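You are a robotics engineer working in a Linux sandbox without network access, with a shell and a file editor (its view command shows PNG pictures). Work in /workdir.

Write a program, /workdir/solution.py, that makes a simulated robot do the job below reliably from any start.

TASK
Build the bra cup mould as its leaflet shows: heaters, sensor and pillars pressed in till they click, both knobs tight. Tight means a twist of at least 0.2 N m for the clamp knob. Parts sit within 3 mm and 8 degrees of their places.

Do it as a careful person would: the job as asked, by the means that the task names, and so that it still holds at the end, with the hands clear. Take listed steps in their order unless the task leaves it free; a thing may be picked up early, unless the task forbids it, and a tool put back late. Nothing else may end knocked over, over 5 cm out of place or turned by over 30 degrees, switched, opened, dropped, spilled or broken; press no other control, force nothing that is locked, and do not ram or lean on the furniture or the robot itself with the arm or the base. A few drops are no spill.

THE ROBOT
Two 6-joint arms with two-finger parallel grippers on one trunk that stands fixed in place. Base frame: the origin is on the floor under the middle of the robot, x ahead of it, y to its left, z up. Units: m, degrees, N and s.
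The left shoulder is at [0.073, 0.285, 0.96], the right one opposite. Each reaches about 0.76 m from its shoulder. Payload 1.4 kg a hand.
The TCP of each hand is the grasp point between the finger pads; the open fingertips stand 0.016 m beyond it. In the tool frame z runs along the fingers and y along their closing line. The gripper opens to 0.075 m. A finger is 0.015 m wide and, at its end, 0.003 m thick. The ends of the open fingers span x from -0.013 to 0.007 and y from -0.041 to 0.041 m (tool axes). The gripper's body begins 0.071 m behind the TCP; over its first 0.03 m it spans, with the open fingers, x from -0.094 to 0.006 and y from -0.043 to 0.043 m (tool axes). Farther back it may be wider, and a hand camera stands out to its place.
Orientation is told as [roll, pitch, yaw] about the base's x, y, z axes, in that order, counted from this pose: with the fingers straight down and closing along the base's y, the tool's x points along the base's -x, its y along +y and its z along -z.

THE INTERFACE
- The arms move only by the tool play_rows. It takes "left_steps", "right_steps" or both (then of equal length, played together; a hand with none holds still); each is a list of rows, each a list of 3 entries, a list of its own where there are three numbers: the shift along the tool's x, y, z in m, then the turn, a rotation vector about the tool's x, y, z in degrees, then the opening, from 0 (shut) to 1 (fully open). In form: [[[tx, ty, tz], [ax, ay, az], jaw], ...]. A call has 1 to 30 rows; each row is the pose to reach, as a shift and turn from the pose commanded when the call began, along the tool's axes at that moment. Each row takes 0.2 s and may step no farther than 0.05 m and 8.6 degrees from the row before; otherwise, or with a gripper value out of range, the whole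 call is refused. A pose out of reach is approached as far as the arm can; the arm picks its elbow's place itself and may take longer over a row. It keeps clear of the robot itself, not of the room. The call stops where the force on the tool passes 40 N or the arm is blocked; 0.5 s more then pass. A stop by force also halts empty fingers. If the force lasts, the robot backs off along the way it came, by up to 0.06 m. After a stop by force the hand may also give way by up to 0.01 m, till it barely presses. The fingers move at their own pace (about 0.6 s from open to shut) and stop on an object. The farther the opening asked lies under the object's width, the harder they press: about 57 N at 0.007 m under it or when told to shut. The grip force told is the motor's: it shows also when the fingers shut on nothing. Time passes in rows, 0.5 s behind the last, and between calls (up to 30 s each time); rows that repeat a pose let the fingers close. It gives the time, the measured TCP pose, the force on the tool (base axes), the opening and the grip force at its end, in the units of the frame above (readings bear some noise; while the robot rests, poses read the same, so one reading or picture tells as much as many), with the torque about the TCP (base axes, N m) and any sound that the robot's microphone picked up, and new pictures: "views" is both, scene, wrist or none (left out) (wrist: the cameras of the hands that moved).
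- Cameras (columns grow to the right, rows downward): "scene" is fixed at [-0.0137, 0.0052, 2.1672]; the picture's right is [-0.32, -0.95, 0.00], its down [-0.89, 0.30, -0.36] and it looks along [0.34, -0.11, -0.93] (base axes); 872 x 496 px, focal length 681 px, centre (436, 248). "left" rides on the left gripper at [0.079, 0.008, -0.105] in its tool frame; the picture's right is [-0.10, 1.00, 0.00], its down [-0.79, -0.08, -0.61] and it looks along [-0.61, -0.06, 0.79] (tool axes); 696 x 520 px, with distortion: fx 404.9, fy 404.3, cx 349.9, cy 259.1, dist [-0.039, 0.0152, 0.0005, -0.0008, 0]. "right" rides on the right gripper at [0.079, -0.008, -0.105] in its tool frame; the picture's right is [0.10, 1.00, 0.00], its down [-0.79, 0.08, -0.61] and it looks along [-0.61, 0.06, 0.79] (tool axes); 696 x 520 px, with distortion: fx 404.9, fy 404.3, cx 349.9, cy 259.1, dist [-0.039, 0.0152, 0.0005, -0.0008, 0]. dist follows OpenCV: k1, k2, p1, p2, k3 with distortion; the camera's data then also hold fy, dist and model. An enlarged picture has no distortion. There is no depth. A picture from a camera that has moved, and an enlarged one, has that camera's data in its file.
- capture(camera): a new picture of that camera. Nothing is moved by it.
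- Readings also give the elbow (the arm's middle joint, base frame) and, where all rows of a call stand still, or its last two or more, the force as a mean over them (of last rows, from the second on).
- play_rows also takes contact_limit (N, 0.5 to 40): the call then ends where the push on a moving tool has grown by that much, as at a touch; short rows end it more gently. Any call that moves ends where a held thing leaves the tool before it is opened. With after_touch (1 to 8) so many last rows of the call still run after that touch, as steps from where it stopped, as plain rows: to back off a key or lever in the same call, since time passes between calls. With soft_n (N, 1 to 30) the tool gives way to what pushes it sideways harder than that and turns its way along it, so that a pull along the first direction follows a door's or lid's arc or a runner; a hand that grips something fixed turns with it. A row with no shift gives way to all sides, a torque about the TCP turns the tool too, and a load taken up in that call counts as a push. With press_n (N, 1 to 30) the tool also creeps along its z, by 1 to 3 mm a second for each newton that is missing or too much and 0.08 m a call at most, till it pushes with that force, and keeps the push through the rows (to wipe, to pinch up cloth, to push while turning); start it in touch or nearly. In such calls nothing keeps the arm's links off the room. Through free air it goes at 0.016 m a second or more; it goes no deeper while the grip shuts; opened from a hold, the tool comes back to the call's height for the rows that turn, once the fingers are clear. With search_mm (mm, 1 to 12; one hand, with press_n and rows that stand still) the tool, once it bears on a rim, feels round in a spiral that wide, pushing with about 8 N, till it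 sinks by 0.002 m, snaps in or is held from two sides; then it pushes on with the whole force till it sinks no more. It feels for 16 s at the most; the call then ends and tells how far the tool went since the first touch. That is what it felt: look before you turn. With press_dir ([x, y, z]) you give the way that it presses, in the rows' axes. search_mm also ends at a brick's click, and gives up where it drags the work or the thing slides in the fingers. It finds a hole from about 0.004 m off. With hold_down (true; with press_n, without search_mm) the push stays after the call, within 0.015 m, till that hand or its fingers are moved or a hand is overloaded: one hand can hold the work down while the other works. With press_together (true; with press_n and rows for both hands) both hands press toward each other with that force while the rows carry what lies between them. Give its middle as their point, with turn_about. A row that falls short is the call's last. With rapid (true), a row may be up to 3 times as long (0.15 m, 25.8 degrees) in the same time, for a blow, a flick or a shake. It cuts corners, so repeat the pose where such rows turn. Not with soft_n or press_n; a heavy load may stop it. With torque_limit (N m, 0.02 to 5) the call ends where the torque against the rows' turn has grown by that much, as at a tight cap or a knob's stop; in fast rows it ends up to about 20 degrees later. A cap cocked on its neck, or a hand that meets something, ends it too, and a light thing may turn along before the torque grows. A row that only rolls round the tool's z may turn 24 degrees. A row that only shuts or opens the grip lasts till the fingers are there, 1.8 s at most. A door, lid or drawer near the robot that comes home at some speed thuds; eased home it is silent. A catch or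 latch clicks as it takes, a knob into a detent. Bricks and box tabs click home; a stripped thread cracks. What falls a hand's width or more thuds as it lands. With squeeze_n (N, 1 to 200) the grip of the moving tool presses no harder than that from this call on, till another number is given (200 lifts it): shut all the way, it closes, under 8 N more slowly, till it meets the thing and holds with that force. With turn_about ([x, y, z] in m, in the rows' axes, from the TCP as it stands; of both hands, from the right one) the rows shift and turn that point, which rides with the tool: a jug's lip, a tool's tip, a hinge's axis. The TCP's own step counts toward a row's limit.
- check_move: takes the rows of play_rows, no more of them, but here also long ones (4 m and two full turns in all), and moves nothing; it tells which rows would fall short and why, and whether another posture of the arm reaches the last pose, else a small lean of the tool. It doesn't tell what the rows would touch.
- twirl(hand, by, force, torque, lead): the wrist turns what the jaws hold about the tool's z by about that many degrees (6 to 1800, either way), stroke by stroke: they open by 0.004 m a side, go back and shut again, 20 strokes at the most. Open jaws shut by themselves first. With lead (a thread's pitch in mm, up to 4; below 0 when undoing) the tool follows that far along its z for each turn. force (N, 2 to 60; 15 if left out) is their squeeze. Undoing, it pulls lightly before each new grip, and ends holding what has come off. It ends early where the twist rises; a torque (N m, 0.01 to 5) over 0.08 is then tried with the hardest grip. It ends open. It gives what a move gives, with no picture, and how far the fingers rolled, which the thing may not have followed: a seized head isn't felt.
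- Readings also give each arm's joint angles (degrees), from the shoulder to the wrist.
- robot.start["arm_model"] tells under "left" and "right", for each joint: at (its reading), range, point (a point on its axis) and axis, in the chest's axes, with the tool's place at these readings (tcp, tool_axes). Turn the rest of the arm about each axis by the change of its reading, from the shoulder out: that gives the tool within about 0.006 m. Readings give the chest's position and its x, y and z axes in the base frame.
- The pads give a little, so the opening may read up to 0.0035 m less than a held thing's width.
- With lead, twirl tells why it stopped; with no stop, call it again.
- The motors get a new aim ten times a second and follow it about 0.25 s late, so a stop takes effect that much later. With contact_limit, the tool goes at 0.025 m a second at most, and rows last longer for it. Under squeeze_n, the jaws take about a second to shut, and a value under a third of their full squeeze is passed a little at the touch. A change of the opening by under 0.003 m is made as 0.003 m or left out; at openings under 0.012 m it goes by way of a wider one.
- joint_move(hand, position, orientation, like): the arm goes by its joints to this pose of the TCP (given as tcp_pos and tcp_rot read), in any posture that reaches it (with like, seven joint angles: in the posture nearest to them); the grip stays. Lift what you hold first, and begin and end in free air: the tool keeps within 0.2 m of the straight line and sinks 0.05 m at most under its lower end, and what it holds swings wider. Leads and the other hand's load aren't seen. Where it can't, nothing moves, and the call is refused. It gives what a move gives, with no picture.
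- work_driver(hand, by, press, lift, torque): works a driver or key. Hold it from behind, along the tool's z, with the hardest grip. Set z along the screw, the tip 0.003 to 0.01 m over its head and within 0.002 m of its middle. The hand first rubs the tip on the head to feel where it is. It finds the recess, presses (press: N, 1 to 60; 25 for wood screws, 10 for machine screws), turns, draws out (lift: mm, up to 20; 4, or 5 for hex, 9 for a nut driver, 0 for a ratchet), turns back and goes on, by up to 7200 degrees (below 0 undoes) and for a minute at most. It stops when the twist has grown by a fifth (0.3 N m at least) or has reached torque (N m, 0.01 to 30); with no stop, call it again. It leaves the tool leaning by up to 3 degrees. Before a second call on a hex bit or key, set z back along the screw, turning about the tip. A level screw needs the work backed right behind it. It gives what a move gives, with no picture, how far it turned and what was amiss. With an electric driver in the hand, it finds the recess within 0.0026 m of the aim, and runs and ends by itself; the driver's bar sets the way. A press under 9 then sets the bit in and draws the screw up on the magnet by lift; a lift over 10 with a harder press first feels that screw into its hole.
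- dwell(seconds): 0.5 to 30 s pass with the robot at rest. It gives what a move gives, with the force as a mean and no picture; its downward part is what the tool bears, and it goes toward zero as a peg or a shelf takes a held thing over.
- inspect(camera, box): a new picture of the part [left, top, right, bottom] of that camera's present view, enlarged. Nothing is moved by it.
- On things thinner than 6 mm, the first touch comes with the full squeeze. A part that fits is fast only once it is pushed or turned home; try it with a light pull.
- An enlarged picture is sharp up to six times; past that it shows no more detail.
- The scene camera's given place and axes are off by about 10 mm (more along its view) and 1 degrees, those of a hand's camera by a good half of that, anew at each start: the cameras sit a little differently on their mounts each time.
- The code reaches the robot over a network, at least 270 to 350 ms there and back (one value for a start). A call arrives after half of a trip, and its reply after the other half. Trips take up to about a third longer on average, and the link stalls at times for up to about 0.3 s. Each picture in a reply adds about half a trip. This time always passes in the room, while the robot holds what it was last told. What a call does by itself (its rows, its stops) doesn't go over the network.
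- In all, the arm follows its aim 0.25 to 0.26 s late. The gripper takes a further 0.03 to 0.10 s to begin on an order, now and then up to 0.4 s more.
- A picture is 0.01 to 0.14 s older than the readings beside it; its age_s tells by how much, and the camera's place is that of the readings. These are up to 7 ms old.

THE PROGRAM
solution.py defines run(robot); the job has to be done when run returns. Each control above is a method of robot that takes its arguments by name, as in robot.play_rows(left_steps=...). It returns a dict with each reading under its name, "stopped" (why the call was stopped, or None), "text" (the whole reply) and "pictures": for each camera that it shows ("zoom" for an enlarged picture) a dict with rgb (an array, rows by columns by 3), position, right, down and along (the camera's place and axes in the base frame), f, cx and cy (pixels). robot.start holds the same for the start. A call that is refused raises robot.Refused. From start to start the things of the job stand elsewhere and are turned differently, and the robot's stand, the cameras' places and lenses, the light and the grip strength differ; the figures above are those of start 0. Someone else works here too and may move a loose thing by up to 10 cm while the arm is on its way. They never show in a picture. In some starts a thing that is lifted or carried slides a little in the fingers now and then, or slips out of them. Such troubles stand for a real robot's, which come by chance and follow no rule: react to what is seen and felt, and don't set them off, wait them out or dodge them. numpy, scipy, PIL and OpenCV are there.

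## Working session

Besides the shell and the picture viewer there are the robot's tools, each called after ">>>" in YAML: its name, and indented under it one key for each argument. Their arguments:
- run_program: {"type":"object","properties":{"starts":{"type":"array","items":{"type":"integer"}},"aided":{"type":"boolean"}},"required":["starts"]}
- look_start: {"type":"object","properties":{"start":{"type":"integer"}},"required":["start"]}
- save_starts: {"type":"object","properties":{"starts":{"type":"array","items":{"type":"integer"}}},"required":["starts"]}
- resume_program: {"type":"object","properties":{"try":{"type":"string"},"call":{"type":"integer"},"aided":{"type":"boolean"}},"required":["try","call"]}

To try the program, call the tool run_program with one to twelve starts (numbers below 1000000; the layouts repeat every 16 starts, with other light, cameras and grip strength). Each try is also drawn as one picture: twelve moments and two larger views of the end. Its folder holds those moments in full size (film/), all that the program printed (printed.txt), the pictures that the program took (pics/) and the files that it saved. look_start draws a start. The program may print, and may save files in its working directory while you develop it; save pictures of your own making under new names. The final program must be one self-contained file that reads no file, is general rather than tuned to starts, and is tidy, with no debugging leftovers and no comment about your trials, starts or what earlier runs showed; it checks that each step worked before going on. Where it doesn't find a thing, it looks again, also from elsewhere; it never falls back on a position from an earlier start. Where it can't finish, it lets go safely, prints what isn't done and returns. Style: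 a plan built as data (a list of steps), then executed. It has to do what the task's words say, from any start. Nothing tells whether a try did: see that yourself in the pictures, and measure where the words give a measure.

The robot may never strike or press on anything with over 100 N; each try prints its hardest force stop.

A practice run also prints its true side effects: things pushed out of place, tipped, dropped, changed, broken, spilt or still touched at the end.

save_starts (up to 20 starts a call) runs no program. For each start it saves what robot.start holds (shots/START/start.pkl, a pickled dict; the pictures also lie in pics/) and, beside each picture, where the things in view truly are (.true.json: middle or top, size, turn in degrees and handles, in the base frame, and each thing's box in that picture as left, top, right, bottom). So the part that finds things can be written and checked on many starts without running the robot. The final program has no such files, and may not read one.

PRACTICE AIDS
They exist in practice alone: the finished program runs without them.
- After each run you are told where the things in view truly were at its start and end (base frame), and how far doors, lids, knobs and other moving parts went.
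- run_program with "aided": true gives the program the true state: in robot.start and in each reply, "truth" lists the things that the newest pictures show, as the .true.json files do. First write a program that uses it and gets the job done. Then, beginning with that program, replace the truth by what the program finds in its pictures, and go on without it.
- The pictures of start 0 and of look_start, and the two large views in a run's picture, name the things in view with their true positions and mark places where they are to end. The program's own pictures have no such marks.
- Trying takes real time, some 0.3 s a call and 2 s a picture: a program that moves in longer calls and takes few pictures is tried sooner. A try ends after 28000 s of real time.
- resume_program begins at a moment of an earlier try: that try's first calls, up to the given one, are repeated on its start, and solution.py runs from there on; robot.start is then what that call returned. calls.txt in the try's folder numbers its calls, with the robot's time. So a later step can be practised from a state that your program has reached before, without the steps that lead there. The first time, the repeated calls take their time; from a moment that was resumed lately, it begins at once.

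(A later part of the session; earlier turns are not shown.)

View /workdir/tmp/m.png

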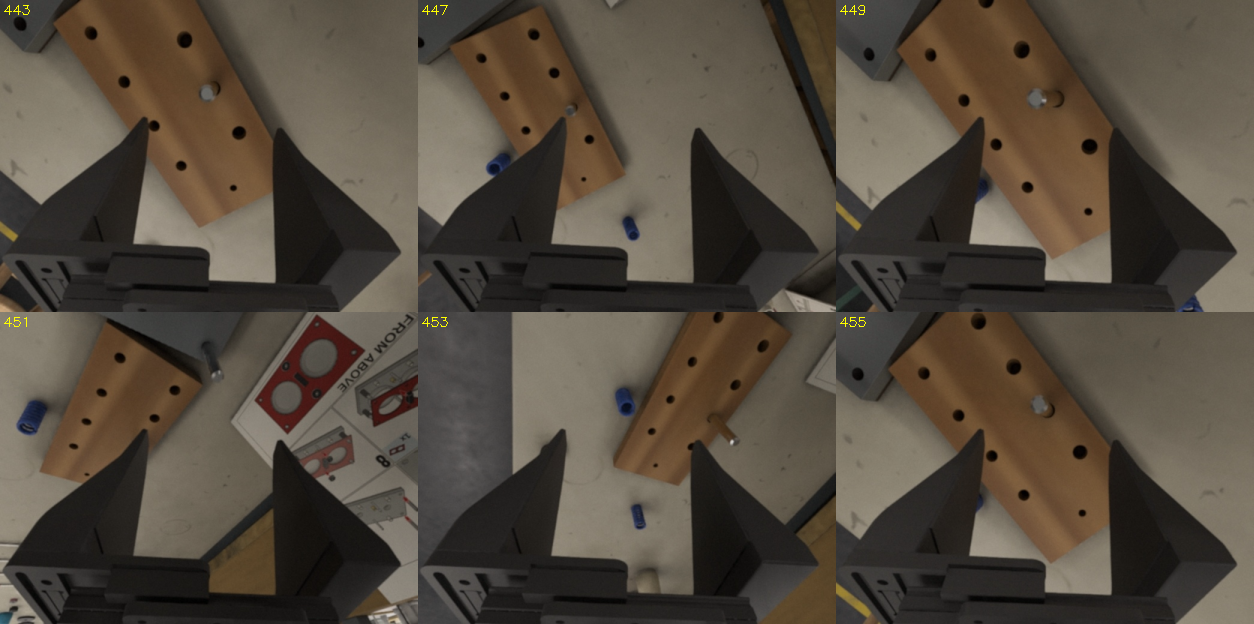

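```bash
cd /workdir; wc -l dev/src/*.py; ls runs | tail -15
```

```text
    24 dev/src/00_head.py
   130 dev/src/10_geometry.py
   332 dev/src/20_picture.py
   276 dev/src/30_arm.py
   192 dev/src/40_models.py
   179 dev/src/45_finding.py
   144 dev/src/50_motion.py
   444 dev/src/60_bench.py
   197 dev/src/70_planning.py
   384 dev/src/80_handling.py
   118 dev/src/82_room.py
    81 dev/src/85_knobs.py
   156 dev/src/90_plan.py
  2657 total
048_start28
048_start30
048_start31
049_start19
049_start22
049_start23
049_start24
049_start25
049_start26
049_start30
049_start31
049_start32
049_start34
049_start37
049_start61
```

```bash
cd /workdir; cat dev/src/60_bench.py
```

```text
# ------------------------------------------------------------------ the bench


class Bench:
    """What is known of the work table, and how the arms move over it and look at it."""

    def __init__(self, robot):
        self.arms = [Arm(robot, side) for side in ("right", "left")]
        self.mould = self.table = None
        self.front = -0.2
        self.leaflet = Solids()
        self.unknown = box((0.22, 1.2), (-1.0, 0.7), (TABLE, 0.85))
        self.things = []
        self.spots = self.bare = self.rack_home = None
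        self.table_tones = {arm.side: [] for arm in self.arms}
        self.last_pictures = {}
        self.chance = np.random.default_rng(0)
        self.setbacks, self.troubled = 0, False

    @property
    def time(self):
        return max(arm.reply["time"] for arm in self.arms)

    def loose(self, kind):
        return [thing for thing in self.things if thing.kind is kind and not thing.done]

    def fitted(self, kind):
        return sum(thing.kind is kind and thing.done for thing in self.things)

    @contextlib.contextmanager
    def supposing(self, without=(), more=()):
        """For a while, take it that some things are gone and others are there."""
        things = self.things
        self.things = [thing for thing in things if thing not in without] + list(more)
        try:
            yield
        finally:
            self.things = things

    def guests(self, host):
        return [thing for thing in self.things if thing.host is host]

    def solids(self, without=()):
        """Everything on the table."""
        return sum((thing.solids for thing in self.things if thing not in without and not self.holder(thing)), self.leaflet)

    def holder(self, thing):
        return next((arm for arm in self.arms if arm.held is thing), None)

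    def other(self, arm):
        return self.arms[arm is self.arms[0]]

    def nearest_arm(self, point):
        """The arm to look at a point with: a near one, and rather the one that is at work."""
        return min(self.arms, key=lambda arm: np.linalg.norm(point - arm.base[:3, 3]) + 0.12 * self.folded(arm))

    def folded(self, arm):
        return np.abs(arm.joints - arm.rest).max() < 8 * DEG

    def obstacles(self, arm, without=()):
        """All but the table top that this arm has to keep off."""
        edge = min(0.18, self.table[0, 3] + self.front - 0.05) if self.mould else 0.18
        platform = box((-0.2, edge), (-0.47, 0.47), (0.835, 0.9))
        solids = TRUNK + platform + berth(self.other(arm), self.other(arm).rest) + self.unknown + self.solids(without)
        return solids + NEIGHBOURS.at(self.table) if self.mould else solids

    def on_table(self, points, margin=0.0):
        x, y, _ = apply(inverse(self.table), points).T
        return (x > self.front + margin) & (x < self.front + TABLE_DEPTH - margin) & (y > margin - 0.68) & (y < 0.51 - margin)

    def set_pose(self, thing, T):
        """Note a thing's pose; what sits in it goes along."""
        for guest in self.guests(thing):
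            guest.pose = T @ inverse(thing.pose) @ guest.pose
        thing.pose = T

    def shape_of(self, host):
        shape = host.kind.shape
        for guest in self.guests(host):
            shape = shape.plus(guest.kind.shape, (inverse(host.pose) @ guest.pose)[:3, 3])
        return shape

    # ---- moving

    def travel(self, arm, goals, opening=None):
        """Take an arm through free air to the first of some postures that it can get to."""
        self.fold(self.other(arm))
        self.steer(arm, goals, arm.opening if opening is None else opening)

    def fold(self, arm):
        if not self.folded(arm):
            self.steer(arm, [arm.rest], arm.opening)

    def back_off(self, arm, opening):
        """Where an empty hand, or its fingers on their way to an opening, would be close to something, draw it away."""
        solids, present = self.obstacles(arm), hand_balls(arm, arm.opening)
        sweep = np.vstack([present, hand_balls(arm, (arm.opening + opening) / 2), hand_balls(arm, opening)])
        if clearance(arm, arm.joints[None], solids, sweep)[0] < 0.01 or lowest(arm, arm.joints, sweep) < TABLE + 0.015:
            ends = [raised(arm.tool @ shift(z=-back * MM), up * MM) for back, up in ((0, 50), (30, 30), (55, 0), (15, 15))]
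            paths = [path for end in ends if arm.room(path := arm.solve(between(arm.tool, end, 5))).min() > 0]
            merits = [np.sum(np.minimum(clearance(arm, path, solids, sweep), 0.01) + 3 * np.minimum(clearance(arm, path, solids, present), 0.004))
                      for path in paths]
            if paths:
                with contextlib.suppress(Trouble):
                    arm.follow(paths[np.argmax(merits)])

    def steer(self, arm, goals, opening):
        if abs(opening - arm.opening) > 5 * MM:
            self.back_off(arm, opening)
        balls, other = laden_balls(arm, max(arm.width, opening)), self.other(arm)
        solids = self.obstacles(arm) + (Solids() if self.folded(other) else berth(other, other.joints))
        for goal in goals[:6]:
            if arm.lost:
                arm.resync()
            path = route(arm, arm.joints, goal, solids, balls, self.chance)
            if path is not None:
                arm.opening = opening
                try:
                    return arm.follow(path)
                except Trouble:
                    if arm.held:
                        raise
        raise Trouble(f"the {arm.side} arm finds no free way")

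    def views_of(self, arm, point, nearest):
        """Postures from which the camera looks down at a point, from about as near as told."""
        for farther in (0.0, 0.05, 0.1, 0.2):
            q = viewpoints(arm, [point], (nearest, nearest + 0.04 + farther), (0, 45 + 100 * farther), self.obstacles(arm), self.chance)
            if len(q) > 20:
                break
        return q

    def view(self, arm, thing, nearest, whim=0.0, like=None):
        """A picture of a thing from a steep and free place, in a posture like the present or a given one, but for a whim."""
        q = self.views_of(arm, thing.middle, nearest)
        like = (arm.joints if like is None else like) + whim * self.chance.normal(size=6)
        cameras = arm.base @ forward(q) @ arm.mount
        others = self.solids([thing, thing.host, *self.guests(thing)])
        hidden = np.mean([others.hide(cameras[:, :3, 3], point, -3 * MM)
                          for point in apply(thing.pose, np.outer([0.2, 0.8], thing.kind.length * Z))], 0)
        self.travel(arm, q[np.argsort(np.linalg.norm(q - like, axis=1) + 2 * cameras[:, 2, 2] + 3 * hidden)], FULL_OPENING)
        return self.look(arm)

    def look(self, arm):
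        picture = arm.look().cover(hand_solids(arm.width).at(arm.tool))
        keep(picture, f"p{arm.robot.n}")  # dev
        return picture

    def watch(self, arm, host, point):
        """An enlarged picture, set right by a host, of a point where an arm works; the resting arm takes it, if it can."""
        watcher = self.other(arm)
        wide = self.last_pictures[watcher.side].at(watcher.tool @ watcher.mount)
        middle, size = wide.project(point), np.array(wide.rgb.shape[1::-1])
        if not (self.folded(watcher) and wide.sees(middle) and np.linalg.norm(point - wide.eye) < 1.0):
            return []
        half = size * np.clip(0.1 / np.linalg.norm(point - wide.eye), 0.1, 0.2)
        middle = np.clip(middle, half, size - half)
        screen = arm_solids(arm, arm.joints, hand_solids(arm.width)) + hand_solids(watcher.width).at(watcher.tool)
        picture = watcher.zoom(np.r_[middle - half, middle + half]).cover(screen)
        keep(picture, f"p{arm.robot.n}")  # dev
        return self.set_right(picture, host, held_solids(arm))

    def fit_host(self, host, picture, others, axes=None):
        """Fit the plate or a rack where it is thought to be, or up to 2 cm from there along the first two of some axes."""
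        shape, others = self.shape_of(host), self.solids([host] + self.guests(host)) + others
        if axes is None:
            return fit_outline([picture], shape, host.pose, freedom([3, 3, 1.5], [0.2, 0.2, 0.8]), 6 * MM, others)
        offsets = np.stack(grid(*[np.arange(-20, 21, 2) * MM] * 2, [0.0]), 1) @ axes.T
        guess = search_outline([picture], shape, host.pose[None], offsets, 1.5 * MM, 1)[0][1]
        return fit_outline([picture], shape, guess, freedom([3, 3, 3], [0.4, 0.4, 0.8]), 3 * MM, others)

    def set_right(self, picture, host, others):
        """The picture with its camera placed so that a host shows where it is known to be; none, where it does not show."""
        fit = self.fit_host(host, picture, others, picture.place[:3, :3])
        log("watch", host.kind.name, round(fit.support, 2), fit.count, mm(difference(fit.pose, host.pose)))  # dev
        if fit.support < 0.4 or fit.count < 60:
            return []
        return [picture.at(host.pose @ inverse(fit.pose) @ picture.place).cover(picture.screen)]

    # ---- calibrating on the plate

    def see_plate(self, picture, slack):
        """The plate's pose as its holes show in this picture, or None."""
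        holes = np.multiply(PLATE_HOLES, MM)
        T, matched = match_holes(picture, holes, PLATE_TOP, slack, self.mould.pose if self.mould else None)
        if len(matched) < 5:
            return None
        points = np.c_[holes[list(matched), :2], np.zeros(len(matched))]
        pixels, twists = np.array(list(matched.values())), freedom([30] * 3, [5] * 3)
        amounts = least_squares(lambda a: np.r_[(picture.project(apply(moved(T, twists @ a), points)) - pixels).ravel(), a],
                                np.zeros(6), loss="soft_l1").x
        fit = fit_outline([picture], PLATE.shape, moved(T, twists @ amounts), freedom([5] * 3, [1.5] * 3), 3 * MM)
        return fit.pose if fit.support > 0.55 else None

    def find_plate(self, arm):
        for x, y in ((0.52, -0.07), (0.45, -0.2), (0.62, -0.1), (0.45, 0.05)) * 2:
            q = viewpoints(arm, [(x, y, PLATE_TOP)], (0.38, 0.44), (15, 45), self.obstacles(arm), self.chance)
            if len(q):
                self.travel(arm, q[np.abs(q - arm.joints).sum(1).argsort()])
                picture = self.look(arm)
                T = self.see_plate(picture, 0.2)
                if T is not None:
                    self.mould = Thing(PLATE, flat(T, PLATE_TOP), sure=True, done=True)
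                    self.things.append(self.mould)
                    arm.calibrate(self.mould.pose @ inverse(T) @ picture.place)
                    self.centre_on(arm)
                    return
        raise Trouble("the plate is not in sight")

    def centre_on(self, arm):
        """Shift and turn the world frame so that this arm's base lies where the robot tells it."""
        change = flat(arm.given_base) @ inverse(flat(arm.base @ rot("z", arm.errors[6])))
        self.mould.pose = change @ self.mould.pose
        arm.views = [(joints, change @ place) for joints, place in arm.views]
        arm.calibrate(arm.views.pop()[1])
        self.table, self.leaflet = self.mould.pose, WIDE_LEAFLET.at(self.mould.pose)

    def calibrate(self, arm, count=9):
        """Look at the plate from postures that differ much and fit the arm's errors; give the pictures."""
        taken, pictures = [arm.joints], []
        for attempt in range(2 * count):
            q = self.views_of(arm, self.mould.middle, 0.36 - 0.035 * min(len(arm.views), 3))
            novelty = np.linalg.norm((q[:, None] - taken) * [2, 1, 1, 1, 1, 0.5], axis=2).min(1)
            steep = -(arm.base @ forward(q) @ arm.mount)[:, 2, 2]
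            self.travel(arm, q[np.argsort(-novelty if arm.views else 0.3 * np.abs(q[:, 4]) - steep - attempt * novelty)])
            taken.append(arm.joints)
            picture = self.look(arm)
            T = self.see_plate(picture, 0.2 if len(arm.views) < 3 else 0.06)
            log(arm.side, attempt, None if T is None else mm(difference(T, self.mould.pose)))  # dev
            if T is not None:
                arm.calibrate(self.mould.pose @ inverse(T) @ picture.place)
                pictures.append(picture)
                if arm is self.arms[0]:
                    self.centre_on(arm)
            if len(arm.views) >= count:
                break
        if len(pictures) < 5:
            raise Trouble(f"the {arm.side} camera does not make out the plate")
        self.last_pictures[arm.side] = pictures[-1]
        arm.rest = watching_posture(arm, self.mould.middle + 0.02 * Z)
        return [p.at(place).cover(p.screen.at(place @ inverse(p.place)))
                for p, (_, place) in zip(pictures, arm.views[-len(pictures):])]

    def find_leaflet(self, pictures):
        """Place the leaflet, and by it the table's edges."""
        offsets = np.stack(grid(np.arange(-0.05, 0.051, 0.004), np.arange(-0.08, 0.081, 0.005), [0.0]), 1)
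        plate = flat(self.mould.pose, TABLE)
        guesses = search_outline(pictures, LEAFLET, plate @ shift(0.148) @ rot("z", np.arange(-10, 11) * DEG), offsets, 3 * MM, 3)
        fit = max((fit_outline(pictures, LEAFLET, T, freedom([3, 3, 1], [0.1, 1, 0.7]), 4 * MM) for _, T in guesses),
                  key=lambda fit: fit.support)
        log("leaflet", fit.support, fit.count, mm(difference(fit.pose, self.mould.pose)))  # dev
        if fit.support > 0.4:
            self.leaflet = LEAFLET.solids.at(flat(fit.pose, TABLE))
        self.front = (inverse(plate) @ fit.pose)[0, 3] - LEAFLET_SETBACK
        spots = np.stack(grid(np.arange(0.1, 1.1, 0.015), np.arange(-1.0, 0.7, 0.015), [TABLE]), 1)
        self.spots = spots[self.on_table(spots, -0.03) & (self.leaflet.distance(spots) > 0.005)]
        self.bare = np.zeros(len(self.spots))

    # ---- finding the parts

    def sight(self, picture, eye, axes):
        """How well a camera like this picture's would show each spot of the table from a place."""
        rays = self.spots + 0.015 * Z - eye
        length = np.linalg.norm(rays, axis=1)
        pixels = picture.project(picture.eye + rays @ axes @ picture.place[:3, :3].T)
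        return (picture.sees(pixels) * picture.sample(picture.open_view, pixels[None])[0]
                * np.clip((-rays[:, 2] / length - 0.35) / 0.35, 0, 1) * np.clip((0.6 - length) / 0.17, 0, 1))

    def scan(self, need, least):
        """Pictures from the places that show most of the spots that need a look."""
        need = need * (self.solids().distance(self.spots + 0.01 * Z) > 0)
        arm = min(self.arms, key=self.folded)
        for _ in range(24):
            options = []
            for hand in (arm, self.other(arm)) if need.max() > 0.3 else ():
                q = viewpoints(hand, self.spots[need > 0.3], (0.3, 0.45), (0, 48), self.obstacles(hand), self.chance)
                for joints, camera in zip(q, hand.base @ forward(q) @ hand.mount):
                    gain = np.minimum(need, self.sight(self.last_pictures[hand.side], camera[:3, 3], camera[:3, :3])).sum()
                    options.append((gain / (1 + 0.08 * np.abs(joints - hand.joints).sum() + 0.6 * (hand is not arm)), hand, joints))
            if not options or max(option[0] for option in options) < least:
                return
            options.sort(key=lambda option: -option[0])
            arm = options[0][1]
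            self.travel(arm, [joints for _, hand, joints in options if hand is arm], FULL_OPENING)
            picture = self.look(arm)
            shown = self.sight(picture, picture.eye, picture.place[:3, :3])
            hidden = self.solids().hide(self.spots + 0.01 * Z, picture.eye)
            need = np.maximum(0, need - shown * np.where(hidden, 0.4, 1.0))
            self.note_table(picture, arm, (shown > 0) & ~hidden)
            yield picture

    def note_table(self, picture, arm, shown):
        """Learn the table's colour, and which of its spots are bare."""
        cells = self.spots[:, None] + np.stack(grid([-5, 0, 5], [-5, 0, 5], [0]), 1) * MM
        tones = picture.sample(picture.tone, picture.project(cells))
        self.table_tones[arm.side].append(tones[shown & self.on_table(self.spots, 0.02) & (np.ptp(tones[:, 4], axis=1) < 0.35), 4])
        known = np.concatenate(self.table_tones[arm.side])
        if len(known):
            arm.table_tone[:] = np.median(known, 0)
        hue = np.sort(np.ptp(tones - arm.table_tone, axis=2), 1)[:, -3]
        self.bare += shown * np.where(hue < 0.12, 1.0, -1.0)

    def note(self, thing, others):
        """Note a sighted thing, unless it lies in something or is known better already."""
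        hull = np.r_[skin(thing.solids), [thing.middle]]
        twins = [twin for twin in self.things if twin.kind is thing.kind
                 and (twin.solids.distance(hull).min() < -1.5 * MM or np.linalg.norm(twin.middle - thing.middle) < 0.7 * thing.kind.size)]
        if ((thing.host or np.mean(others.distance(hull) < -3 * MM) < 0.02)
                and all(twin.merit < thing.merit and not twin.sure for twin in twins)):
            self.things = [other for other in self.things if other not in twins] + [thing]

    def detect(self, picture, kind, level=TABLE, witnesses=()):
        """Note the things of a kind that a picture shows on a level. The dark hole for a die is not taken for a knob."""
        others = self.solids(self.loose(kind) + (self.loose(DIE_RACK) if kind is DIE else self.loose(DIE) * (kind is DIE_RACK)))
        holes = [seat.pose[:2, 3] for host in [self.mould, *self.loose(DIE_RACK)] for seat in self.seats(host, DIE) if kind is KNOB]
        points = seeds(picture, kind, level)
        points = points[self.on_table(points, -0.04) & (others.distance(points) > 2 * MM)]
        points = points[~others.hide(points, picture.eye)]
        if level > TABLE:
            points = points[others.distance(points * [1, 1, 0] + level * Z) < 2 * MM]
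        for fit in sightings(picture, kind, level, points[:24] if kind.tint and kind is not DIE else points, others):
            thing = Thing(kind, rested(kind, fit.pose) if kind.small else fit.pose)
            if (fit.good and self.on_table(thing.middle[None], -0.015)[0] and (fit.colour > 0.4 or not kind.patch)
                    and all(np.linalg.norm(thing.middle[:2] - hole) > 0.025 for hole in holes)):
                thing.merit = borne_out([witness for witness in witnesses if witness is not picture], kind, fit, others)
                self.note(thing, others)

    def detect_seated(self, picture, kind):
        """Note the things of a kind that a picture shows in seats that were taken to be free."""
        for host in [host for host in self.things if (host.kind, kind) in SEATS]:
            for seat in self.seats(host, kind) if self.place_host(host, picture) else ():
                others = self.solids()
                fit = fit_thing([picture], kind, raised(seat.pose, 1.5 * MM), freedom([1, 1, 3], [2, 2, 0.5]), 4 * MM, others)
                if fit.good and (fit.colour > 0.4 or not kind.patch or kind is HEATER and fit.merit > PLAIN):
                    self.note(Thing(kind, seat.pose, fit.merit, host, placed=host is self.mould and self.chance.random() < 0.7), others)

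    def surroundings(self, thing):
        """What may hide a thing in a picture."""
        return self.solids([thing] + (self.loose(DIE_RACK) if thing.kind is DIE else []))

    def place_host(self, host, picture, others=None):
        """Correct the pose of the plate or a rack by a picture; tell whether it shows there."""
        fit = self.fit_host(host, picture, others or Solids())
        if not fit.good and fit.count > 100:
            rival = self.fit_host(host, picture, others or Solids(), np.eye(3))
            fit = rival if rival.good and rival.count > 100 else fit
        log("host", host.kind.name, round(fit.support, 2), fit.count, mm(difference(fit.pose, host.pose)))  # dev
        if fit.support > 0.45:
            self.set_pose(host, fit.pose)
        return fit.support > 0.45

    def locate(self, host):
        """Find the plate or a rack anew after it has moved."""
        arm, shape = self.nearest_arm(host.middle), self.shape_of(host)
        others = self.solids([host] + self.guests(host))
        offsets = np.stack(grid(*[np.arange(-0.114, 0.115, 0.006)] * 2, [0.0]), 1)
        for attempt in range(4):
            turn = 180 if attempt and host is not self.mould else 42
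            poses = flat(host.pose, TABLE + host.kind.rests[0][0] * MM) @ rot("z", np.arange(-turn, turn + 1, 3) * DEG)
            picture = self.view(arm, host, 0.3 + 0.02 * attempt, attempt)
            fits = [fit_outline([picture], shape, T, slack_of(host.kind), 7 * MM, others)
                    for _, T in search_outline([picture], shape, poses, offsets, 4 * MM, 5)]
            fit = max(fits, key=lambda fit: fit.merit)
            log("locate", host.kind.name, round(fit.support, 2), fit.count, mm(difference(fit.pose, host.pose)))  # dev
            unmoved = np.linalg.norm(difference(fit.pose, host.pose) * np.repeat([1, 0.1], 3)) < 0.015
            if fit.support > 0.7 - 0.06 * attempt - 0.15 * unmoved and fit.count > 80:
                host.lost = False
                return self.set_pose(host, fit.pose)
        raise Trouble(f"the {host.kind.name} is not in sight")

    def recheck(self, thing, pictures):
        """Correct a thing's pose by close pictures; tell whether the last one shows it there."""
        kind, others, picture = thing.kind, self.surroundings(thing), pictures[-1]
        if thing.host:
            if not self.place_host(thing.host, picture) and len(pictures) == 1 and thing.host is not self.mould:
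                thing.host.lost = True
                raise Trouble(f"the {thing.host.kind.name} is not where it was")
            fit = fit_thing([picture], kind, thing.pose, freedom([1.5, 1.5, 2 if kind in SNAPS else 0.5], [0.5] * 3), 3 * MM, others)
        else:
            fit = refit(pictures, kind, thing.pose, others)
            level = min((TABLE, PLATE_TOP, FRAME_TOP), key=lambda level: abs(skin(thing.solids)[:, 2].min() - level)) if kind.small else TABLE
            for guess in sightings(picture, kind, level, thing.middle[None], others)[:3] if kind.round else ():
                rival = refit(pictures, kind, guess.pose, others, tries=1)
                if rival.merit > 1.15 * fit.merit:
                    fit = rival
        last = fit_thing([picture], kind, fit.pose, 0.5 * slack_of(kind), 3 * MM, others)
        log("recheck", kind.name, round(fit.support, 2), round(last.support, 2), last.count, round(last.colour, 2), mm(difference(fit.pose, thing.pose)))  # dev
        shows = last.support > (0.4 if len(pictures) == 1 else 0.2)
        if kind is PILLAR and not thing.sure:
            shows = last.support > 0.7 and last.count > 60
        if shows:
            thing.sure, thing.pose = True, rested(kind, fit.pose) if kind.small and not thing.host else fit.pose
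        return shows

    def missing(self, kind):
        return kind.count - sum(thing.kind is kind and thing.sure for thing in self.things)

    def sift(self, kind, trust, ghosts):
        """Keep the best sighted things of a kind; those with less merit than is trusted have to show from near too."""
        for thing in sorted([thing for thing in self.loose(kind) if not thing.sure], key=lambda thing: -thing.merit):
            if self.missing(kind) > 0 and sum(np.linalg.norm(thing.middle - ghost) < 0.01 for ghost in ghosts) < 2:
                thing.sure = thing.merit > trust or self.recheck(thing, [self.view(self.nearest_arm(thing.middle), thing, 0.17 + kind.size, 0.3)])
                log("sift", kind.name, round(thing.merit, 2), thing.sure, (thing.middle / MM).round())  # dev
            if not thing.sure:
                ghosts.append(thing.middle)
                self.things.remove(thing)

    def survey(self):
        """Look over the whole table, and again for what is missing."""
        pictures = list(self.scan(np.ones(len(self.spots)), 6))
        for kind in (RACK, FRAME, DIE, DIE_RACK, SPRING, KNOB, SENSOR, HEATER):
            for picture in pictures if self.missing(kind) > 0 else ():
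                self.detect(picture, kind, witnesses=pictures)
            for thing in self.loose(kind) if not kind.round else ():
                thing.pose = refit(pictures, kind, thing.pose, self.solids(self.loose(kind))).pose
            self.sift(kind, PLAIN, [])
            if kind is DIE_RACK:
                self.unknown = Solids()
            else:
                self.search(kind)
            for rack in self.loose(RACK) if self.rack_home is None else ():
                self.rack_home = rack.pose
                self.things += [Thing(PILLAR, seat.pose, host=rack, sure=True) for seat in self.seats(rack, PILLAR)]
        log("survey", len(pictures), [(t.kind.name, round(t.merit, 2), (t.middle / MM).round()) for t in self.things])  # dev

    def search(self, kind, near=None):
        """Look for the missing things of a kind: first round a place, if one is given, then all over."""
        distance = np.linalg.norm(self.spots[:, :2] - near[:2], axis=1) if near is not None else np.full(len(self.spots), np.inf)
        ghosts = []
        for need, least in ((distance < 0.15, 2), (distance >= 0, 8), (distance < 0.25, 2)):
            for picture in self.scan(1.0 * need, least) if self.missing(kind) > 0 else ():
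                self.detect_seated(picture, kind)
                for level in (TABLE, PLATE_TOP, FRAME_TOP)[:2 + self.fitted(FRAME) if kind in PARTS else 1]:
                    self.detect(picture, kind, level)
                self.sift(kind, np.inf, ghosts)
                if self.missing(kind) <= 0:
                    return

    def seats(self, host, kind):
        """The host's seats for a kind that are still free."""
        places, height, depth = SEATS[host.kind, kind]
        seats = [Place(shift(x * MM, y * MM, height * MM), depth * MM, host) for x, y in places]
        taken = [guest for guest in self.guests(host) if guest.kind is kind or host is not self.mould]
        return [seat for seat in seats if all(np.linalg.norm((guest.pose - seat.pose)[:2, 3]) > 0.01 for guest in taken)]
```

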